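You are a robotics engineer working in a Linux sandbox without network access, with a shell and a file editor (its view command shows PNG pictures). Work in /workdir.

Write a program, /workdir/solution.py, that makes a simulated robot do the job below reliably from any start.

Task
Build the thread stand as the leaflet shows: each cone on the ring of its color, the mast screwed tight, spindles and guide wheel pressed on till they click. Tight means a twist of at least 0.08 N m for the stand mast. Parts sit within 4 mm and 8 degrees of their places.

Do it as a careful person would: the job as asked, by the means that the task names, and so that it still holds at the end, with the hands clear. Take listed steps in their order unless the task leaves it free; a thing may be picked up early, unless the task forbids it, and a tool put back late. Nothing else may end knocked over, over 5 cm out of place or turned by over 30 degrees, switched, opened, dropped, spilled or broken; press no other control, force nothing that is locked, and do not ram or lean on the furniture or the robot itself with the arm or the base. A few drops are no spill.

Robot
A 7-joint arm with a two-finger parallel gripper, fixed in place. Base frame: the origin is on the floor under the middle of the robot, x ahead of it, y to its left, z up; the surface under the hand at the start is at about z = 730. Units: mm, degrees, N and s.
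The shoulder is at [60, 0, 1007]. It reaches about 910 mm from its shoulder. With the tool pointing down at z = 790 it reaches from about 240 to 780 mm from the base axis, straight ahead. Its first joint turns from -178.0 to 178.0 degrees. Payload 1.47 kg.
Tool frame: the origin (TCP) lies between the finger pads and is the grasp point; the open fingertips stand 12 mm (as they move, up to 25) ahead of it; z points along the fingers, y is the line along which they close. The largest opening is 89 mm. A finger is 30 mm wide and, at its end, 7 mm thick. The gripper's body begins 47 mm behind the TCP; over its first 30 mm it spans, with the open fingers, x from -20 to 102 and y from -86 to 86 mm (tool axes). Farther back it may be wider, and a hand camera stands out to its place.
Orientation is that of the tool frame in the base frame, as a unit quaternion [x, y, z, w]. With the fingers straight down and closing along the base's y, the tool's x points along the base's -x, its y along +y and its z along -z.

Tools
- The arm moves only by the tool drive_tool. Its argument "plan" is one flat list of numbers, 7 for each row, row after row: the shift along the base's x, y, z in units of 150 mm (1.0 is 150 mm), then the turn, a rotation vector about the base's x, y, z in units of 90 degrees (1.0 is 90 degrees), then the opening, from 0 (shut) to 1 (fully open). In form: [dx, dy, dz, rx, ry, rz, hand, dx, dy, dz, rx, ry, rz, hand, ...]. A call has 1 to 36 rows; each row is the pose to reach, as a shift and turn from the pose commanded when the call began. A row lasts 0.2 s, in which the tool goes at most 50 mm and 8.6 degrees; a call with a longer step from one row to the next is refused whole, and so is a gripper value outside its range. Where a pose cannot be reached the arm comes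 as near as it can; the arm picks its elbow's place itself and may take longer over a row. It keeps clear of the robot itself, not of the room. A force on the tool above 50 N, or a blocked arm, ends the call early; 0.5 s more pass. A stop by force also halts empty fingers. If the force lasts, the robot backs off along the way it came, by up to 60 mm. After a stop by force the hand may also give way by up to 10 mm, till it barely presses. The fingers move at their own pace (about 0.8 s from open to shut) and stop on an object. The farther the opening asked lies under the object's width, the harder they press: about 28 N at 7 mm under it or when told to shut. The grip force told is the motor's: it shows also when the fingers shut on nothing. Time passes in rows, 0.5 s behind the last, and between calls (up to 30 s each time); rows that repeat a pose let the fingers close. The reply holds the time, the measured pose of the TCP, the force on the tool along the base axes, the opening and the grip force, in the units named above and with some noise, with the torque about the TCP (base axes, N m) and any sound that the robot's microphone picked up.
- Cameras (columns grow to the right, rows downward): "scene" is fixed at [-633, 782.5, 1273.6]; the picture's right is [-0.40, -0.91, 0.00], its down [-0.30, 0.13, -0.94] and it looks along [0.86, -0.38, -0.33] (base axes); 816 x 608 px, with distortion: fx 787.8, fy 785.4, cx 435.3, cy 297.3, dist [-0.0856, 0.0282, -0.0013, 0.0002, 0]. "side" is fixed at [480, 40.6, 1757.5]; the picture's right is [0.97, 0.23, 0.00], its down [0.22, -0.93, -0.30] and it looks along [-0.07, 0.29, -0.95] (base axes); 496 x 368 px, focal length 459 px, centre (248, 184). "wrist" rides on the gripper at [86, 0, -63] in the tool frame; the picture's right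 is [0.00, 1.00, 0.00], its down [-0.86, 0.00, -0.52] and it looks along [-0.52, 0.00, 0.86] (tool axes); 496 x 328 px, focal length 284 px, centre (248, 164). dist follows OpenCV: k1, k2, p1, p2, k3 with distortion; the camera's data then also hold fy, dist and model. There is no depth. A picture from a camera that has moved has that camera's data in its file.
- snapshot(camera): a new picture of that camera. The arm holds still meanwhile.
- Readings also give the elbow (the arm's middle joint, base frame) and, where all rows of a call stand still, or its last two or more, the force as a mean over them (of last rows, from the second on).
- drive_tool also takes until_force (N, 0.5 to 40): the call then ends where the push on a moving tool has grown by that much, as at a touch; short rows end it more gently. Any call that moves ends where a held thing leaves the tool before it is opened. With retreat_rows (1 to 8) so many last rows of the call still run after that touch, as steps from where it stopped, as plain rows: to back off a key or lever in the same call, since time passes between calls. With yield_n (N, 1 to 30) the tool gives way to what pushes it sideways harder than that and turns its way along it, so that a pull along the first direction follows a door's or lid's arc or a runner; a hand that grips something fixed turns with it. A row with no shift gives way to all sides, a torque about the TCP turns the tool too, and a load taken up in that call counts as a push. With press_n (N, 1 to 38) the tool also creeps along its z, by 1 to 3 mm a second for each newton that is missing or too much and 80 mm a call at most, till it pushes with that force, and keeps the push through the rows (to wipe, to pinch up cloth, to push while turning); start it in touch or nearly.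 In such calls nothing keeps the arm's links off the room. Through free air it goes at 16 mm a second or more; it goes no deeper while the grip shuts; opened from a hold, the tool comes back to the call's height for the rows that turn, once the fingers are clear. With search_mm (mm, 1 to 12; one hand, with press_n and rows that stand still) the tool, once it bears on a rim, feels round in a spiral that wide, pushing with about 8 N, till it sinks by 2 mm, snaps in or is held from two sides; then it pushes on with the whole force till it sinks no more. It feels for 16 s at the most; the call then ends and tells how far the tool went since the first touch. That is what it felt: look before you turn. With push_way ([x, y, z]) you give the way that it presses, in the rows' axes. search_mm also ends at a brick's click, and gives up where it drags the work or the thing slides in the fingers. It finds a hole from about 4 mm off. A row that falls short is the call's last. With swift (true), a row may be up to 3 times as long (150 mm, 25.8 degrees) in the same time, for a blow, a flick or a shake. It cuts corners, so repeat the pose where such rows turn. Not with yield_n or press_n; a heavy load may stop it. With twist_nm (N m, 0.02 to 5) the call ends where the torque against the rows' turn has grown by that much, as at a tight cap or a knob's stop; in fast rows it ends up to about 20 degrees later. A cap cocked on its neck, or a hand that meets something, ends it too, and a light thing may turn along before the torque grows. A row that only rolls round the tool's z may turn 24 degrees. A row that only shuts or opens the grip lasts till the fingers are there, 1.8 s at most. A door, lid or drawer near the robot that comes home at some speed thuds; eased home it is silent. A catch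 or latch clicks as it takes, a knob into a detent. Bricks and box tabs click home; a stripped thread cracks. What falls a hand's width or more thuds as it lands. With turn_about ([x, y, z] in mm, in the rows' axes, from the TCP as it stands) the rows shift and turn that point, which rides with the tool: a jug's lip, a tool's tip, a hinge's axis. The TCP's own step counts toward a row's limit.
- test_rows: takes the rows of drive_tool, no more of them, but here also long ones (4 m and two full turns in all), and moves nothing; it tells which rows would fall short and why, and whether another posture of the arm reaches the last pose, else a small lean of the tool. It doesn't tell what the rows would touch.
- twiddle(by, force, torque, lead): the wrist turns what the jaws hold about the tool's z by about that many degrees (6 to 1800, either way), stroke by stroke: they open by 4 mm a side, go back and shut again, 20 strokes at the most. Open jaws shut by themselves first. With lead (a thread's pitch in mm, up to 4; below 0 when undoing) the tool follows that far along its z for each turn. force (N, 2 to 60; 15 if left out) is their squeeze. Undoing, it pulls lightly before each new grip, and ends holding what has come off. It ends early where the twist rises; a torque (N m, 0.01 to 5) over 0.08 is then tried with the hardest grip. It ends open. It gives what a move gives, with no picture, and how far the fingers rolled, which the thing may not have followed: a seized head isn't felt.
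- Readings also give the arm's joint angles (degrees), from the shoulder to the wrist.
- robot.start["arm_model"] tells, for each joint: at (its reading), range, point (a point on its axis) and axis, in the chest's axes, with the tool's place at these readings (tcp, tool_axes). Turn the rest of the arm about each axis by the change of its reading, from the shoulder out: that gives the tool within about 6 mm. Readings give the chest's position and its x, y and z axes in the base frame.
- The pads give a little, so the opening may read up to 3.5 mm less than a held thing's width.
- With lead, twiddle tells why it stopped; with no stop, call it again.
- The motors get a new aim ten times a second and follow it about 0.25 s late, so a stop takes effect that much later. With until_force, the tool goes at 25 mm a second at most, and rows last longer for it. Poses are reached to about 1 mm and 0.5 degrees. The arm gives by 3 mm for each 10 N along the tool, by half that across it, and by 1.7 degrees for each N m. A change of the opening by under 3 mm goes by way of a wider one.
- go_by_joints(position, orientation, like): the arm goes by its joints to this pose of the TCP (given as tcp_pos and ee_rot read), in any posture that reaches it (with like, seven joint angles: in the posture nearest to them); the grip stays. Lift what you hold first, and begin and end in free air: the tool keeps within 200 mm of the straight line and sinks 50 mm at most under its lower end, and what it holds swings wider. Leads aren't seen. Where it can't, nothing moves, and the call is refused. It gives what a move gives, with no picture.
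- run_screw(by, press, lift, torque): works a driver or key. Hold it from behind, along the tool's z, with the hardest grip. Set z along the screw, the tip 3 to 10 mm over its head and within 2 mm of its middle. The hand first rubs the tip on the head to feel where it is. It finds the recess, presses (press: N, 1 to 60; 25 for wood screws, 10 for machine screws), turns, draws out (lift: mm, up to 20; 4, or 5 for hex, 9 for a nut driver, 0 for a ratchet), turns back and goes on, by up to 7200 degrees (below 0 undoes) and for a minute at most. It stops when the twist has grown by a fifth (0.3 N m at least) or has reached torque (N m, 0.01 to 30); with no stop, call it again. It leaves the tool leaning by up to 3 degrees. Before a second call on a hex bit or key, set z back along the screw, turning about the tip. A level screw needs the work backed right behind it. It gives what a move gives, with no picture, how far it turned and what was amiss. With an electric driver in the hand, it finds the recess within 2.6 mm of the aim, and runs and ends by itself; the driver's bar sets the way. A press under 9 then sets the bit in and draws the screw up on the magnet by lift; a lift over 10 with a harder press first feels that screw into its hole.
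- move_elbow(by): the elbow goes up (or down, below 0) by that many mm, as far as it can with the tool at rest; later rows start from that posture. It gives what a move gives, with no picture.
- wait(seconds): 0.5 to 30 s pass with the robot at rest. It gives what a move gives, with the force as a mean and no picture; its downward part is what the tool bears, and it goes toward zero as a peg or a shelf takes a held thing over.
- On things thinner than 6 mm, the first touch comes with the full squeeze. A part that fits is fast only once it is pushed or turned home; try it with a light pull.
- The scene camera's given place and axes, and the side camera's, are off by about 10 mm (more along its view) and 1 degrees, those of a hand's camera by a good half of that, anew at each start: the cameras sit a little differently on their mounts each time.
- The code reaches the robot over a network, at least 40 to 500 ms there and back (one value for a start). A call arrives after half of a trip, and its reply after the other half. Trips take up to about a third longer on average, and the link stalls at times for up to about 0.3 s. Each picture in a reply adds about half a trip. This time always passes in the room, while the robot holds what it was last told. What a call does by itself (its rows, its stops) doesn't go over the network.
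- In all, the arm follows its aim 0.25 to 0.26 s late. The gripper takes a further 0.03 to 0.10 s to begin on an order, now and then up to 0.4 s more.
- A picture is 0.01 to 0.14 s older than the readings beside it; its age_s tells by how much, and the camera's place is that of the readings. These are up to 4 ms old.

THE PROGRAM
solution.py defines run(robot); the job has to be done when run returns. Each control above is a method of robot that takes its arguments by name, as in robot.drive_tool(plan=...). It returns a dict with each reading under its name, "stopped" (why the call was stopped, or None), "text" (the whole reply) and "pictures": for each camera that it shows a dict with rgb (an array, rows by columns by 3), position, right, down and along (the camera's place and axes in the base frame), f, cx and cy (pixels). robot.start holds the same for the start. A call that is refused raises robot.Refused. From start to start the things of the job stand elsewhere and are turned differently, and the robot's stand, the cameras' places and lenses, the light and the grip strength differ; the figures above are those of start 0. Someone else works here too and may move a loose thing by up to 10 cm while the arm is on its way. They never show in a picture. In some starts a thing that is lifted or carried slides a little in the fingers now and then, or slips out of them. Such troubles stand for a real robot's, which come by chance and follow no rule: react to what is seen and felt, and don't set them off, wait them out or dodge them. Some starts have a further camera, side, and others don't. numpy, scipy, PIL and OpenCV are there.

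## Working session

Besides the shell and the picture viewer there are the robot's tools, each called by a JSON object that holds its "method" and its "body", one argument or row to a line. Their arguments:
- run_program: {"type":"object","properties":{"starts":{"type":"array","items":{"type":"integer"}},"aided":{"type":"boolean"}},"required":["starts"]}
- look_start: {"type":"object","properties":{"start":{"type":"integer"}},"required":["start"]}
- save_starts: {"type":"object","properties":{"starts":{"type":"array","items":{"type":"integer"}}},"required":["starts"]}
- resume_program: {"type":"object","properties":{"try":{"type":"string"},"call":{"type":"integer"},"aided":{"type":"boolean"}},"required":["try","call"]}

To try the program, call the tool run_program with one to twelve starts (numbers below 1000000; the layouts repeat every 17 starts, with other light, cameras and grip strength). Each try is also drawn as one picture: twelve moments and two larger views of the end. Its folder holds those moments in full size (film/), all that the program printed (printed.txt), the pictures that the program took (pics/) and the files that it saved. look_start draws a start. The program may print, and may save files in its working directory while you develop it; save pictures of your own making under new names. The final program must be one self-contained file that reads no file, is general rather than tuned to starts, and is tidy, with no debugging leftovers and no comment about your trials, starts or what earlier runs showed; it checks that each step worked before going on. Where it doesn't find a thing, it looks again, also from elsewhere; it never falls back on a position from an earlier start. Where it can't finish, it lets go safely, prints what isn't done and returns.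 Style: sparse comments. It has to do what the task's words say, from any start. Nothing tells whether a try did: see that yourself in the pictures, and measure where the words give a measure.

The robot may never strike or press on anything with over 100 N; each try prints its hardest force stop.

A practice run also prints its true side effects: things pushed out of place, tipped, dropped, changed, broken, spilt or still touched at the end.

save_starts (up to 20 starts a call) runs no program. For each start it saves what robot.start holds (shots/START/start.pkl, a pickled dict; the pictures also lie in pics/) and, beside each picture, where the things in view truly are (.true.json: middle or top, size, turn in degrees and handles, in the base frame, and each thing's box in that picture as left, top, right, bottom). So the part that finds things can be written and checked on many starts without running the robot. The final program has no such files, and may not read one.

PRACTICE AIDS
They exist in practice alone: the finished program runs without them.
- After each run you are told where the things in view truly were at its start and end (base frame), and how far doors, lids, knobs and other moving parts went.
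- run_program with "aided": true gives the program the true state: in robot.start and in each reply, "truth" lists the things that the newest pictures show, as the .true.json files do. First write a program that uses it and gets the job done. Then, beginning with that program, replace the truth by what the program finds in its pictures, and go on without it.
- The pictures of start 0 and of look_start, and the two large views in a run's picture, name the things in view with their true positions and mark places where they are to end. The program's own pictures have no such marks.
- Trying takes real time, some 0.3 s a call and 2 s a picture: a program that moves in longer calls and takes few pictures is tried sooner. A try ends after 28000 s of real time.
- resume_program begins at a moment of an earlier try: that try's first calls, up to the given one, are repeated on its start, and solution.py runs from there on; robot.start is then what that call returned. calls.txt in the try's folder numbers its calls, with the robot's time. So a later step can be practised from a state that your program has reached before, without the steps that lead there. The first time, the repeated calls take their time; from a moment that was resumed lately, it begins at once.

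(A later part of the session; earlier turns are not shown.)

```bash
cd /workdir; export OMP_NUM_THREADS=1 OPENBLAS_NUM_THREADS=1; ls; ls tmp | head -80; python3 tmp/anom.py 026
```

```text
pics
runs
shots
solution.py
src
start0
tmp
trace.txt
_built.py
all_scene0.jpg
all_scene1.jpg
all_side0.jpg
all_side1.jpg
all_wrist0.jpg
all_wrist1.jpg
anom.py
cal.pkl
cal0.py
cal1.py
crop.py
data.py
e1.py
e2.py
e3.py
e4.py
e40.py
e41.py
e5.py
e6.py
ed.py
exp_tail.py
faults.py
geo.py
head.py
layouts.pkl
leaf.py
leaf2.py
leaf3.py
load.txt
m.jpg
m.png
m2.jpg
mk.py
mklay.py
mock.py
mont.py
mosaic.py
o.jpg
o1.txt
o2.txt
rp.py
sh.py
solution_013.py
src_018
st.py
survey_x.py
t1.py
t10.py
t11.py
t12.py
t13.py
t14.py
t15.py
t16.py
t17.py
t18.py
t19.py
t2.py
t20.py
t21.py
t22.py
t23.py
t24.py
t25.py
t26.py
t27.py
t28.py
t29.py
t3.py
t30.py
t31.py
t32.py
t33.py
t34.py
t35.py
t36.py
t4.py
t5.py
== 026_start72 lifts -0.5 0 -0.5 0 0 -1 -0.3 -0.5 0 0 -0.3 0.3 -2 -2 -1.5 -0.5 -1 -0.5 -1 0 -1 -0.5 0 -0.5 cpu 114.38
     :  34.7 #17 go_by 0 assume<unwind<travel<look [559.3, 53.5, 1175.5] F [0.2, -0.2, -0.2] gap 0.3 J3 -1 J7 0 
     1 spindle:  183.0 #94 drive 9 {'until_force': 5} follow<move<pick<fetch [495.7, -0.6, 870.7] F [-1.4, 1.7, -1.0] gap 9.8 J3 14 J7 -14 stopped in row 4: the force on the tool changed by as much as was a
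     1 spindle:  185.8 #95 drive 10 {'press_n': 16} press<drive_home<install<persist [496.1, -0.5, 870.6] F [-9.1, 0.8, 15.9] gap 9.8 J3 14 J7 -14
     1 spindle: FORCE  185.8 #95 drive 10 {'press_n': 16} press<drive_home<install<persist [496.1, -0.5, 870.6] F [-9.1, 0.8, 15.9] gap 9.8 J3 14 J7 -14 
     1 spindle:  188.0 #96 drive 2 set_opening<release<drive_home<install [495.7, -0.5, 870.6] F [0.9, -0.4, 0.3] gap 23.6 J3 14 J7 -14 
     4 felt pad: picked felt pad cost 11.2 width 54.0 gap 53.5 tool tilt 45 [16.5 0.0 24.7] lean -44.7
     8 cone holder: picked cone holder cost 17.7 width 29.6 gap 29.7 tool tilt 5 [-8.2 0.0 16.8] lean 90.1
     12 retainer:  660.2 #349 drive 22 follow<travel<deliver<install [594.6, -150.9, 989.5] F [0.1, 1.9, -2.2] gap 0.2 J3 -29 J7 25 stopped in row 13: the held thing left the tool; the commanded pose is now t
     12 retainer:  663.6 #351 LOST retainer [595.0 -151.2 961.6] tilt 0.2@-156
     15 mast:  899.8 #457 confirm False lift 1.6 lost False
     15 mast:  910.5 #462 drive 9 {'until_force': 5} follow<move<pick<fetch [525.0, 50.5, 941.6] F [-0.1, -0.5, 0.1] gap 24.9 J3 2 J7 87 stopped in row 4: the force on the tool changed by as much as was a
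     15 mast:  945.9 #463 twidd 0 {'by': 1440, 'force': 15, 'torque': 0.15, 'lead': (1.25)} twiddle<screw<_screw<drive_home [525.0, 50.0, 940.3]
     15 mast:  947.6 #464 drive 2 set_opening<release<drive_home<install [525.0, 50.0, 940.3] F [-0.9, 0.1, 0.1] gap 38.6 J3 2 J7 86 
     15 mast:  958.7 #471 drive 9 {'until_force': 5} follow<move<pick<fetch [524.7, 50.4, 939.1] F [1.4, 0.1, 0.3] gap 24.7 J3 2 J7 81 stopped in row 5: the force on the tool changed by as much as was ask
     15 mast: 1023.5 #472 twidd 0 {'by': -1800, 'force': 15, 'torque': 0.3, 'lead': (-1.25)} twiddle<drive_home<install<persist [524.7, 50.0, 94
     15 mast: 1024.7 #473 drive 2 set_opening<release<drive_home<install [524.7, 50.0, 942.1] F [-0.5, 0.1, 0.8] gap 37.8 J3 4 J7 -148 
     15 mast: 1037.8 #481 confirm False lift 3.2 lost False
     15 mast: 1048.2 #486 drive 9 {'until_force': 5} follow<move<pick<fetch [525.2, 49.7, 944.0] F [0.4, -0.1, -0.2] gap 25.0 J3 59 J7 77 stopped in row 4: the force on the tool changed by as much as was 
     15 mast: 1116.4 #487 twidd 0 {'by': 1440, 'force': 15, 'torque': 0.15, 'lead': (1.25)} twiddle<screw<_screw<drive_home [525.0, 50.2, 939.8]
     15 mast: 1118.1 #488 drive 2 set_opening<release<drive_home<install [525.0, 50.2, 939.8] F [-0.3, -0.5, 0.1] gap 39.1 J3 14 J7 76 
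     16 guide wheel: 1157.1 #512 drive 9 {'until_force': 5} follow<move<pick<fetch [525.1, 50.5, 978.9] F [0.4, -1.2, 1.0] gap 22.1 J3 9 J7 111 stopped in row 5: the force on the tool changed by as much as was a
     16 guide wheel: 1159.9 #513 drive 10 {'press_n': 16} press<drive_home<install<persist [525.5, 50.5, 978.4] F [-6.0, 0.9, 15.1] gap 22.1 J3 9 J7 11
     16 guide wheel: 1161.7 #514 drive 2 set_opening<release<drive_home<install [525.3, 50.5, 978.4] F [0.2, -0.6, 0.9] gap 35.5 J3 9 J7 111 
== 026_start78 lifts -0.5 -0.5 -0.5 -0.5 0 -1 0.2 0 -1.5 -1 0 -2 0 0 -1.5 2 0 -1 -2 0 -0.5 0 2.5 -1.5 #535 cpu 1
     1 spindle:  166.5 #93 drive 9 {'until_force': 5} follow<move<pick<fetch [492.3, 349.8, 870.8] F [-1.2, -0.6, -0.5] gap 9.8 J3 0 J7 -20 stopped in row 4: the force on the tool changed by as much as was 
     1 spindle:  169.2 #94 drive 10 {'press_n': 16} press<drive_home<install<persist [492.7, 350.1, 870.8] F [-9.3, -5.1, 16.3] gap 9.8 J3 0 J7 -2
     1 spindle: FORCE  169.2 #94 drive 10 {'press_n': 16} press<drive_home<install<persist [492.7, 350.1, 870.8] F [-9.3, -5.1, 16.3] gap 9.8 J3 0 J7 -21 
     1 spindle:  171.3 #95 drive 2 set_opening<release<drive_home<install [492.3, 349.9, 870.8] F [0.5, 0.5, 0.2] gap 23.6 J3 1 J7 -20 
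     4 felt pad: picked felt pad cost 12.2 width 54.0 gap 54.0 tool tilt 45 [17.1 -0.0 23.8] lean -45.0
     15 mast:  826.9 #462 confirm False lift 1.4 lost False
     15 mast:  840.1 #470 drive 9 {'until_force': 5} follow<move<pick<fetch [477.0, 406.7, 942.1] F [1.0, 0.6, -0.8] gap 24.7 J3 8 J7 82 stopped in row 6: the force on the tool changed by as much as was a
     15 mast:  884.2 #471 twidd 0 {'by': 1440, 'force': 15, 'torque': 0.15, 'lead': (1.25)} twiddle<screw<_screw<drive_home [477.4, 406.2, 941.1
     15 mast:  885.4 #472 drive 2 set_opening<release<drive_home<install [477.4, 406.2, 941.1] F [-0.6, -0.3, -0.1] gap 37.5 J3 20 J7 -6 
     15 mast:  896.3 #479 drive 9 {'until_force': 5} follow<move<pick<fetch [477.5, 406.5, 940.8] F [-0.1, 0.5, -0.6] gap 24.8 J3 17 J7 19 stopped in row 5: the force on the tool changed by as much as was
     15 mast:  960.8 #480 twidd 0 {'by': -1800, 'force': 15, 'torque': 0.3, 'lead': (-1.25)} twiddle<drive_home<install<persist [477.2, 406.6, 9
     15 mast:  961.9 #481 drive 2 set_opening<release<drive_home<install [477.2, 406.6, 943.8] F [0.2, -0.1, -1.1] gap 37.6 J3 47 J7 -170 
     15 mast:  975.0 #489 confirm False lift 3.1 lost False
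     15 mast:  986.7 #495 drive 9 {'until_force': 5} follow<move<pick<fetch [477.8, 406.5, 942.8] F [-0.2, 0.3, 0.0] gap 24.9 J3 114 J7 87 stopped in row 4: the force on the tool changed by as much as was
     15 mast: 1063.6 #496 twidd 0 {'by': 1440, 'force': 15, 'torque': 0.15, 'lead': (1.25)} twiddle<screw<_screw<drive_home [477.8, 406.4, 940.3
     15 mast: 1065.2 #497 drive 2 set_opening<release<drive_home<install [477.8, 406.4, 940.2] F [0.2, 0.3, 0.7] gap 38.9 J3 109 J7 -1 
     16 guide wheel: 1074.9 #503 go_by 0 assume<unwind<travel<fetch [420.1, 350.5, 1174.8] F [-0.1, 0.0, -0.3] gap 38.9 J3 2 J7 0 
     16 guide wheel: 1112.8 #530 drive 9 {'until_force': 5} follow<move<pick<fetch [477.5, 406.3, 981.9] F [0.0, 0.2, 0.0] gap 21.8 J3 7 J7 -29 stopped in row 4: the force on the tool changed by as much as was a
     16 guide wheel: 1115.5 #531 drive 10 {'press_n': 16} press<drive_home<install<persist [477.6, 406.5, 981.8] F [-3.8, -2.4, 16.2] gap 21.8 J3 8 J7 
     16 guide wheel: 1117.3 #532 drive 2 set_opening<release<drive_home<install [477.9, 407.0, 982.0] F [-0.2, 0.6, -0.2] gap 35.6 J3 8 J7 -29 
```

```bash
cd /workdir; wc -l src/*; cat tmp/mk.py; cat tmp/faults.py; cat tmp/tr.sh
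```

```text
  327 src/a_geometry.py
  193 src/b_arm.py
  255 src/c_pictures.py
  263 src/d_bench.py
  323 src/e_plans.py
  563 src/f_job.py
 1924 total
import sys;sys.path.insert(0,'/workdir/tmp');import head
s=head.source()
if 'dev' in sys.argv: s+='\n_DROP = (%s)\n'%(sys.argv[2] if len(sys.argv)>2 else '0, []')+open('/workdir/tmp/tail.py').read()
open('/workdir/solution.py','w').write(s)

_seen = set()
_old_screw, _old_confirm = Builder.screw, Builder.confirm
def _screw(s, m):
    if 'half' not in _seen and angle(m.held.axis, -Z) < 2.5:
        _seen.add('half'); s.arm.twiddle(1300, TIGHT); _say('FAULT half'); return
    _old_screw(s, m)
def _confirm(s, t, seat):
    out = _old_confirm(s, t, seat)
    if out and s.done in (1, 4, 7, 10, 13, 15, 16) and s.done not in _seen:
        _seen.add(s.done); t.home = None; t.perched = True; _say('FAULT perched'); return False
    return out
Builder.screw, Builder.confirm = _screw, _confirm
#!/bin/bash
# tr.sh run [from-regex to-regex] : trace without the moves
grep -v '^ *[0-9.]* #[0-9]*    *\(drive\|pic\)' /workdir/runs/$1/trace.txt | grep -v '!! install\| held  ' | sed 's/np.float64//g; s/  */ /g' | cut -c1-${W:-170}
```

```bash
cd /workdir; cat src/a_geometry.py src/b_arm.py
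```

```text
"""Builds the thread stand: spindles, pads, holders, cones, retainers, mast, guide wheel.

The hand camera is calibrated on the base's rings. Parts are found by fitting their outlines to
several pictures, gripped where the hand is clear of everything else, stood upright if need be,
measured again in the hand, and checked on the stand before the next one is fetched.
Units are mm, degrees and N, in the robot's base frame.
"""
import collections
import contextlib
import functools
import itertools

import cv2
import numpy as np
from scipy.ndimage import gaussian_filter1d
from scipy.optimize import least_squares
from scipy.spatial.transform import Rotation

X, Y, Z = np.eye(3)
WIRE_SIDE = 2
BALL = 2.0


def unit(v):
    return v / np.maximum(np.linalg.norm(v, axis=-1, keepdims=True), 1e-9)


def norm(v):
    return float(np.linalg.norm(v))


def turn(vector):
    return Rotation.from_rotvec(vector, degrees=True).as_matrix()


def turn_between(first, second):
    return Rotation.from_matrix(second @ first.T).as_rotvec(degrees=True)


def angle(a, b):
    return np.degrees(np.arccos(np.clip((unit(a) * unit(b)).sum(axis=-1), -1, 1)))


def bearing(v):
    return np.degrees(np.arctan2(v[..., 1], v[..., 0]))


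def wrap(degrees, period=360):
    return (degrees + period / 2) % period - period / 2


def heading(degrees):
    a = np.radians(degrees)
    return np.stack([np.cos(a), np.sin(a), np.zeros_like(a)], axis=-1)


def frame(z, x=X):
    """Axes with the given z, and with x as near to the given x as can be."""
    z = unit(np.asarray(z, float))
    if norm(np.cross(z, x)) < 1e-6:
        x = Y if abs(z[1]) < 0.9 else Z
    x = unit(x - (x @ z) * z)
    return np.column_stack([x, np.cross(z, x), z])


def circle(z, radius, count, phase=0.0):
    """Points on a circle round the z axis, and their tangents."""
    a = phase + np.arange(count) * 360 / count
    return heading(a) * radius + Z * z, heading(a + 90)


def sphere(step):
    """Directions about so many degrees apart."""
    count = int(41253 / step ** 2)
    z = 1 - (2 * np.arange(count) + 1) / count
    return heading(np.arange(count) * 137.508) * np.sqrt(1 - z * z)[:, None] + np.outer(z, Z)


def segment(start, end, spacing):
    """Points along a line, and their tangents."""
    start, end = np.asarray(start, float), np.asarray(end, float)
    count = max(1, round(norm(end - start) / spacing))
    share = (np.arange(count)[:, None] + 0.5) / count
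    return start + share * (end - start), np.tile(unit(end - start), (count, 1))


class Pose:
    """A place and its axes, or a whole batch of them."""

    def __init__(self, p=(0, 0, 0), R=None):
        self.p = np.array(p, float)
        self.R = np.eye(3) if R is None else np.array(R, float)

    @classmethod
    def batch(cls, poses):
        return cls([pose.p for pose in poses], [pose.R for pose in poses])

    def __len__(self):
        return len(self.p)

    def __getitem__(self, index):
        return Pose(self.p[index], self.R[index])

    def __matmul__(self, other):
        return Pose(self.p + (self.R @ other.p[..., None])[..., 0], self.R @ other.R)

    @property
    def axis(self):
        return self.R[..., 2]

    @property
    def tilt(self):
        return angle(self.axis, Z)

    def inverse(self):
        back = np.swapaxes(self.R, -1, -2)
        return Pose(-(back @ self.p[..., None])[..., 0], back)

    def at(self, points):
        points = np.asarray(points, float)
        if points.ndim == 1:
            return self.R @ points + self.p
        return points @ np.swapaxes(self.R, -1, -2) + self.p[..., None, :]

    def local(self, points):
        return (points - self.p) @ self.R

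    def shifted(self, shift):
        return Pose(self.p + shift, self.R)

    def turned(self, vector, about):
        R = turn(vector)
        return Pose(about + R @ (self.p - about), R @ self.R)

    def toward(self, other, share):
        return Pose(self.p + share * (other.p - self.p), turn(share * turn_between(self.R, other.R)) @ self.R)


def same_pose(first, second, shift, degrees):
    return norm(first.p - second.p) < shift and norm(turn_between(first.R, second.R)) < degrees


class Shape:
    """A solid of revolution, given as (height, radius) corners above the middle of its foot.

    rims: its sharp circular edges. painted, black: the heights between which it is coloured, or black.
    leans: the tilts at which it can come to rest. grips: the heights at which it can be held.
    sure: the score in pictures from which it counts as seen.
    """

    period = 15

    def __init__(self, name, colour, outer, rims, leans, grips, bore=None, painted=None, black=None, sure=0.36):
        self.name, self.colour, self.rims, self.leans, self.grips = name, colour, rims, leans, grips
        self.outer = np.array(outer, float)
        self.outer[:, 0] += np.arange(len(outer)) * 1e-4
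        self.bore = np.array(bore or [(0, -9), (1, -9)], float)
        self.height, self.radius = self.outer.max(axis=0)
        self.painted, self.black, self.sure = painted or (0, self.height), black, sure
        self.mark, self.marked = ("dark", black) if black else (colour, self.painted)
        self.middle = Z * self.height / 2
        self.size = float(np.hypot(self.height / 2, self.radius))
        self.balls = self._fill()
        self._outlines = {}

    def radius_at(self, z):
        return np.interp(z, *self.outer.T)

    def depth(self, points):
        """How far points lie inside the material; below 0 outside."""
        r, z = np.hypot(points[..., 0], points[..., 1]), points[..., 2]
        wall = np.minimum(self.radius_at(z) - r, r - np.interp(z, *self.bore.T))
        return np.minimum(wall, np.minimum(z, self.height - z))

    def distance(self, points):
        """About how far points are from the part, its bore taken as filled."""
        r, z = np.hypot(points[..., 0], points[..., 1]), points[..., 2]
        beyond = np.maximum(-z, z - self.height)
        aside = r - self.radius_at(z)
        return np.where((beyond > 0) & (aside > 0), np.hypot(beyond, aside), np.maximum(beyond, aside))

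    def _fill(self):
        """Balls (x, y, z, radius) that stand in for the part where clearance is judged."""
        rings = [(z, self.radius_at(z) - BALL) for z in np.linspace(BALL, self.height - BALL, round(self.height / 4.5))]
        rings += [(z, inner) for z, r in (rings[0], rings[-1]) for inner in np.arange(r - 6, 3, -6)]
        points = np.vstack([circle(z, r, int(r * 1.2) + 3, phase=z * 40)[0] for z, r in rings])
        return np.c_[points, np.full(len(points), BALL)]

    def outline(self, pose, eye):
        """Edge points seen from the eye, their tangents, and the side that the paint lies on."""
        sight = eye - pose.at(self.middle)
        key = (round(angle(sight, pose.axis) / 4), round(np.log(norm(sight)) * 3))
        if key not in self._outlines:
            slant = np.radians(key[0] * 4)
            eye = self.middle + np.exp(key[1] / 3) * np.array([np.sin(slant), 0, np.cos(slant)])
            self._outlines[key] = self._outline(eye)
        points, tangents, sides = self._outlines[key]
        R = frame(pose.axis, sight)
        return points @ R.T + pose.p, tangents @ R.T, sides

    def _outline(self, eye):
        pieces = [circle(z, r, int(np.clip(r * 2.2, 20, 44))) for z, r in self.rims]
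        for (z0, r0), (z1, r1) in zip(self.outer, self.outer[1:]):
            cosine = (r0 + (r1 - r0) / (z1 - z0) * (eye[2] - z0)) / max(eye[0], 1e-6)
            if z1 - z0 > 3 and abs(cosine) < 1:
                for way in heading(np.degrees(np.arccos(cosine)) * np.array([-1, 1])):
                    pieces.append(segment(way * r0 + Z * z0, way * r1 + Z * z1, max(3, self.height / 30)))
        points, tangents = (np.vstack(part) for part in zip(*pieces))
        rays = unit(eye - points)
        steps = np.arange(0.8, 2 * self.size, 0.8)
        seen = self.depth(points[:, None] + rays[:, None] * steps[:, None]).max(axis=1) < 0.2
        points, tangents, rays = points[seen], tangents[seen], rays[seen]
        across = unit(np.cross(tangents, rays))
        steps = np.arange(2 * self.size, -2 * self.size, -0.8)
        sides = np.zeros(len(points))
        for side in (-1, 1):
            probes = (points + side * across)[:, None] + rays[:, None] * steps[:, None]
            inside = self.depth(probes) > 0
            z = probes[np.arange(len(points)), inside.argmax(axis=1), 2]
            sides += side * (inside.any(axis=1) & (z >= self.painted[0]) & (z <= self.painted[1]))
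        return points, tangents, sides


class Wheel(Shape):
    """A hub with six spokes along its x axis and every 60 degrees, a wire rim and eyelets."""

    RIM, EYELETS, WIRE, LEVEL = 51.3, 56.7, 1.5, 3.6
    period = 60

    def __init__(self):
        super().__init__("guide wheel", None, [(0, 10.8), (24, 10.8)], [(24, 10.8)], leans=(), grips=(19, 14), sure=0.3)
        pieces = [circle(self.LEVEL, self.RIM, 72, phase=2.5)]
        for way in heading(np.arange(6) * 60):
            pieces.append(segment(way * 17 + Z * self.LEVEL, way * 47 + Z * self.LEVEL, 3.5))
        self.wires = tuple(np.vstack(part) for part in zip(*pieces))
        points = np.vstack([self.wires[0], circle(self.LEVEL, self.EYELETS + 3, 6)[0]])
        self.balls = np.vstack([self.balls, np.c_[points, np.full(len(points), BALL)]])

    def outline(self, pose, eye):
        wires = pose.at(self.wires[0]), self.wires[1] @ pose.R.T, np.full(len(self.wires[0]), WIRE_SIDE)
        return tuple(np.concatenate(pair) for pair in zip(super().outline(pose, eye), wires))


class Drawing:
    """Flat lines whose look doesn't depend on where they are seen from."""

    middle = np.zeros(3)

    def __init__(self, colour, pieces):
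        self.colour = colour
        self.points, self.tangents = (np.vstack([piece[i] for piece in pieces]) for i in range(2))
        self.sides = np.concatenate([np.full(len(points), side) for points, _, side in pieces])

    def outline(self, pose, eye):
        return pose.at(self.points), self.tangents @ pose.R.T, self.sides


def ring_edges(station):
    inner, outer = (circle(0, radius, 44) for radius in RING_RADII)
    return [(inner[0] + station, inner[1], 1), (outer[0] + station, outer[1], -1)]


def cone_shape(colour):
    outer = [(0, 24.8), (4.9, 24.8), (9.3, 27.8), (74.5, 19.2), (76.6, 17), (76.6, 11.6), (85, 11.6)]
    rims = [(0, 17), (0, 24.8), (4.9, 24.8), (9.3, 27.8), (74.5, 19.2), (76.6, 11.6), (85, 11.6), (85, 8.4)]
    return Shape(colour + " cone", colour, outer, rims, leans=(14, 98), grips=(58, 42, 22),
                 bore=[(0, 17), (85, 8.4)], painted=(5, 76.7))


def lines(ends, spacing, side):
    return [(*segment(start, end, spacing), side) for start, end in ends]


SPINDLE = Shape("spindle", None, [(0, 3), (1, 3.6), (13, 3.6), (13, 7), (15, 7), (16, 4.7), (131, 4.7), (133, 3.4)],
                [(0, 3), (13.5, 6.9), (131, 4.7)], leans=(91,), grips=(112, 80, 55), black=(20, 125), sure=0.45)
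PAD = Shape("felt pad", "dark", [(0, 27), (10, 27)], [(0.5, 27), (10, 27), (0, 7.5), (10, 7.5)],
            leans=(20, 90), grips=(5, 7.5), bore=[(0, 7.5), (10, 7.5)])
HOLDER = Shape("cone holder", "red", [(0, 14.8), (39, 11.3), (40, 10.5)], [(0, 14.8), (39.8, 10.6), (0, 5.1), (40, 5.1)],
               leans=(25, 95, 180), grips=(28, 18), bore=[(0, 5.1), (40, 5.1)])
RETAINER = Shape("retainer", None, [(0, 13.3), (8.5, 13.3), (14, 9)],
                 [(0, 13.3), (8.5, 13.3), (14, 9), (0, 5), (14, 5)],
                 leans=(39, 90, 180), grips=(5, 6.5, 3), bore=[(0, 5), (14, 5)])
MAST = Shape("mast", None, [(0, 9.5), (15.4, 9.5), (15.4, 5.2), (150, 5.2), (150, 12.2), (177.5, 12.2), (177.5, 4), (190.5, 4)],
             [(0, 9.5), (15.4, 9.5), (150, 12.2), (177.5, 12.2), (190, 3.8)], leans=(89,),
             grips=(164, 125, 85, 45), black=(153, 175), sure=0.42)
WHEEL = Wheel()
COLOURS = ("blue", "gold", "green")
CONES = {colour: cone_shape(colour) for colour in COLOURS}

# The base's frame lies in the middle of its top, with x toward the blue ring.
BASE_RADIUS, BASE_HEIGHT, BOARD_HEIGHT, RACK_HEIGHT, SPINDLE_PIN = 98.0, 20.0, 11.0, 16.0, 13.0
TABLE_HEIGHT, THREAD_PITCH = 730.0, 1.25
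RING_RADII, RACK_HALF = (22.2, 35.7), np.array([62.0, 11.5])
STATIONS = {colour: 58 * heading(120 * i) for i, colour in enumerate(COLOURS)}
STUD = circle(15, 6, 12)[0]
BASE = Drawing("vivid", [edge for station in STATIONS.values() for edge in ring_edges(station)])

# The board's frame lies in the middle of its top, with y toward the leaflet.
BOARD_HALF = np.array([360.0, 150.0])
BOARD_CORNERS = np.array([[-1, -1, 0], [1, -1, 0], [1, 1, 0], [-1, 1, 0]]) * [*BOARD_HALF, 0]
BOARD = Drawing(None, lines(zip(BOARD_CORNERS, np.roll(BOARD_CORNERS, 1, axis=0)), 10, 0))

# The leaflet is an A3 card; its frame lies in the middle of its lower edge.
LEAFLET_HALF, LEAFLET_LENGTH, LEAFLET_SLOPE = 210.0, 297.0, 60.0
LEAFLET = Drawing(None, lines([((-201, y, 0), (201, y, 0)) for y in (3, 95, 182)]
                              + [((x, 8, 0), (x, 182, 0)) for x in (-205, 0, 205)]
                              + [((x, 95, 0), (x, 182, 0)) for x in (-100.5, 100.5)], 7, WIRE_SIDE))

# entry: how far over its home a part meets its post. drop: how far over its home it may be let go.
Seat = collections.namedtuple("Seat", "shape home entry drop tolerance")


def seats():
    """Each part's place on the base, in the leaflet's order."""
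    stations = [STATIONS[colour] for colour in ("blue", "green", "gold")]
    cones = [CONES[colour] for colour in ("blue", "green", "gold")]
    top, on_pad, on_cone = SPINDLE.height - SPINDLE_PIN, PAD.height, PAD.height + cones[0].height
    return ([Seat(SPINDLE, Pose(at - Z * SPINDLE_PIN), SPINDLE_PIN, 0, 0.5) for at in stations]
            + [Seat(PAD, Pose(at), top, 90, 1.0) for at in stations]
            + [Seat(HOLDER, Pose(at + Z * on_pad), top - on_pad, 75, 0.6) for at in stations]
            + [Seat(cone, Pose(at + Z * on_pad), top - on_pad, 24, 1.2) for cone, at in zip(cones, stations)]
            + [Seat(RETAINER, Pose(at + Z * on_cone), top - on_cone, 6, 0.6) for at in stations]
            + [Seat(MAST, Pose(Z * 4), 13, 0, 0.6), Seat(WHEEL, Pose(Z * 181.7), 13, 0, 0.6)])


SEATS = seats()
COUNTS = collections.Counter(seat.shape for seat in SEATS)


class Chain:
    """The arm's joints, from the model that the robot gives of itself."""

    FREE = [0, 1, 3, 4, 5]

    def __init__(self, start):
        model = start["arm_model"]
        chest = Pose(start["chest position"], np.transpose(start["chest axes"]))
        self.rest, self.limits = np.array(model["at"]), np.array(model["range"])
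        self.points, self.axes = chest.at(model["point"]), unit(np.array(model["axis"]) @ chest.R.T)
        self.tool = chest @ Pose(model["tcp"], np.transpose(model["tool_axes"]))
        self.shoulder = self.points[0]

    def forward(self, joints):
        """The tool's poses, and each joint's axis and point, for rows of joint angles."""
        link, axes, points = Pose(), [], []
        for axis, point, change in zip(self.axes, self.points, (joints - self.rest).T):
            R = turn(change[:, None] * axis)
            link = link @ Pose(point - R @ point, R)
            axes.append(link.R @ axis)
            points.append(link.at(point))
        return link @ self.tool, np.stack(axes, axis=1), np.stack(points, axis=1)

    def may_reach(self, goals):
        """A quick test that rules out goals for which the wrist would be too far off."""
        wrist = self.tool.local(self.points[5])
        upper, fore = norm(self.points[3] - self.points[1]), norm(self.points[5] - self.points[3])
        apart = np.linalg.norm(goals.p + goals.axis * wrist[2] - self.shoulder, axis=1)
        return apart < upper + fore + norm(wrist[:2])

    def solve(self, goals):
        """Joint angles with the elbow upright, the joints' places, and which goals are well in reach."""
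        joints = np.tile([0.0, 0, 0, 75, 0, 75, 0], (len(goals), 1))
        joints[:, 0] = bearing(goals.p - 250 * goals.axis - self.shoulder)
        for _ in range(16):
            tool, axes, points = self.forward(joints)
            error = np.c_[goals.p - tool.p, 250 * (goals.axis - tool.axis)]
            axes, levers = axes[:, self.FREE], tool.p[:, None] - points[:, self.FREE]
            J = np.concatenate([np.cross(axes, levers), 250 * np.cross(axes, tool.axis[:, None])], axis=2)
            step = np.degrees(np.linalg.solve(J @ J.transpose(0, 2, 1) + 60 * np.eye(5), J @ error[..., None]))
            joints[:, self.FREE] += step[..., 0] / np.maximum(1, np.abs(step).max(axis=1) / 25)
        tool, _, points = self.forward(joints)
        joints[:, 6] = bearing(np.einsum("ni,nij->nj", goals.R[..., 0], tool.R))
        reached = np.linalg.norm(error, axis=1) < 1
        reached &= ((joints > self.limits[:, 0] + 12) & (joints < self.limits[:, 1] - 12)).all(axis=1)
        reached &= (joints[:, 3] > 38) & (np.abs(joints[:, 4]) < 110) & (joints[:, 5] > -50)
        return joints, points, reached


FULL_OPENING = 89.1


def fingertip(gap):
    """How far the fingertips stand ahead of the TCP; the fingers swing forward as they shut."""
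    return np.sqrt(55 ** 2 - (gap / 2 - 9.03) ** 2) - 29.6


def hand_boxes(gap):
    """The hand as boxes in the tool's frame: low corner, high corner, spacing of points on them."""
    tip, y = fingertip(gap), gap / 2
    finger = [((-15, y, tip - 14), (15, y + 7, tip), 5), ((-15, y, tip - 42), (15, y + 14, tip - 14), 7),
              ((-12, y, tip - 60), (12, y + 24, tip - 40), 9), ((-10, 20, -95), (10, y + 42, tip - 52), 12)]
    other = [((a[0], -b[1], a[2]), (b[0], -a[1], b[2]), spacing) for a, b, spacing in finger]
    body = [((-23, -52, -80), (23, 52, -47), 10), ((-38, -52, -152), (38, 52, -80), 16),
            ((-60, -20, -123), (-20, 20, -78), 14), ((72, -17, -100), (112, 17, -60), 12),
            ((30, -6, -128), (80, 6, -85), 14), ((-50, -50, -300), (50, 50, -152), 25)]
    return finger + other + body


def pitch_shows(shape, held):
    """The hand camera looks along the gap, so it tells a held rod's pitch only if it sees the rod's foot."""
    return shape.size < 60 or -38 < np.degrees(np.arctan2(held.p[0] - 86, held.p[2] + 63)) < -3


@functools.lru_cache(maxsize=None)
def hand_corners(gap):
    return np.array([corner for low, high, _ in hand_boxes(gap) for corner in itertools.product(*zip(low, high))])


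@functools.lru_cache(maxsize=None)
def hand_balls(gap):
    """Balls on the hand's surface; the sparser they stand, the larger they are."""
    balls = []
    for low, high, spacing in hand_boxes(gap):
        lines = [np.linspace(a, b, int(np.ceil((b - a) / spacing)) + 1) for a, b in zip(low, high)]
        points = np.array(list(itertools.product(*lines)))
        points = points[((points == low) | (points == high)).any(axis=1)]
        balls.append(np.c_[points, np.full(len(points), (spacing - 5) * 0.6)])
    return np.vstack(balls)


def straight(start, end, step=45.0):
    count = int(max(norm(end.p - start.p) / step, norm(turn_between(start.R, end.R)) / 7.8)) + 1
    return [start.toward(end, (i + 1) / count) for i in range(count)]


class Arm:
    """Sends rows to the robot, and keeps track of the commanded pose that rows count from."""

    def __init__(self, robot):
        self.robot, self.chain = robot, Chain(robot.start)
        self.read(robot.start)
        self.opening = self.gap
        self.resume()

    def read(self, reply):
        self.tool = Pose(reply["tcp_pos"], Rotation.from_quat(reply["ee_rot"]).as_matrix())
        self.joints = np.array(reply["joint angles"])
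        self.gap, self.force = reply["finger_gap"], np.array(reply["contact_force"])
        self.stopped, self.text = reply["stopped"], reply["text"]

    def resume(self):
        self.aim, self.doubt = self.tool, 20.0

    def plan(self, poses):
        """Rows for as many of the poses as fit in one call, and how many those are."""
        rows, last, count = [], np.zeros(6), 0
        for pose in poses:
            row = np.r_[(pose.p - self.aim.p) / 150, turn_between(self.aim.R, pose.R) / 90]
            pieces = int(max(norm((row - last)[:3]) * 150 / 49, norm((row - last)[3:]) * 90 / 8.4)) + 1
            if len(rows) + pieces > 36:
                break
            rows += list(np.linspace(last, row, pieces + 1)[1:])
            last, count = row, count + 1
        hand = np.clip(self.opening / FULL_OPENING, 0, 1)
        return np.c_[rows, np.full(len(rows), hand)].round(6).ravel().tolist(), count

    def can_follow(self, poses):
        return "would fall short" not in self.robot.test_rows(plan=self.plan(poses)[0])

    def follow(self, poses, **options):
        """Goes through the poses; False if something ended that early."""
        while poses:
            plan, count = self.plan(poses)
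            self.read(self.robot.drive_tool(plan=plan, **options))
            if self.stopped or "out of reach" in self.text:
                self.resume()
                return False
            self.doubt += 0.02 + norm(poses[count - 1].p - self.aim.p) / 400
            self.aim, poses = poses[count - 1], poses[count:]
        self.aim = self.aim.toward(self.tool, self.doubt / (self.doubt + 1))
        self.doubt /= self.doubt + 1
        return True

    def retrace(self, poses):
        """Goes back a little along the poses that led here."""
        here = np.argmin([norm(pose.p - self.tool.p) + norm(turn_between(pose.R, self.tool.R)) for pose in poses])
        self.follow(poses[max(here - 4, 0):max(here, 1)][::-1])

    def move(self, goal, step=45.0, **options):
        return self.follow(straight(self.aim, goal, step) + [goal], **options)

    def lower(self, goal):
        """Goes down slowly; False if the hand or its load met something."""
        near = goal.shifted(Z * min(7, self.aim.p[2] - goal.p[2]))
        return self.follow(straight(self.aim, near, 20) + straight(near, goal, 2.5), until_force=5)

    def align(self, goal, point, tolerance, height_tolerance=2.0):
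        """Every move ends a little off, so this nudges the tool till a point that rides with it is in place."""
        for attempt in range(14):
            miss, leeway = self.tool.at(point) - goal.at(point), 1 + attempt / 12
            if norm(miss[:2]) < tolerance * leeway and abs(miss[2]) < height_tolerance * leeway:
                break
            if norm(self.force) > 4.5 or not self.follow([goal.shifted(Z * 0.05 * (-1) ** attempt)]):
                break

    def press(self, force, rows, give_way=False):
        """Creeps straight down till it pushes with that force; True if something clicked."""
        sideways = self.force * [1, 1, 0]
        shift = unit(sideways) * min(0.3 * norm(sideways), 0.9) * (give_way and norm(sideways) > 1.2)
        plan = self.plan([self.aim.shifted(shift)] * rows)[0]
        self.read(self.robot.drive_tool(plan=plan, press_n=force, push_way=[0, 0, -1]))
        self.resume()
        return any(sound in self.text for sound in ("snap", "click"))

    def twiddle(self, by, torque):
        reply = self.robot.twiddle(by=by, force=15, torque=torque, lead=np.sign(by) * THREAD_PITCH)
        self.read(reply)
        self.resume()
        self.opening = self.gap

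    def assume(self, joints):
        """Goes by the joints to the posture with those angles."""
        pose = self.chain.forward(joints[None])[0][0]
        quaternion = Rotation.from_matrix(pose.R).as_quat()
        self.read(self.robot.go_by_joints(position=pose.p.tolist(), orientation=quaternion.tolist(), like=joints.tolist()))
        self.resume()

    def set_opening(self, opening):
        self.opening = opening
        self.read(self.robot.drive_tool(plan=self.plan([self.aim] * 2)[0]))
```

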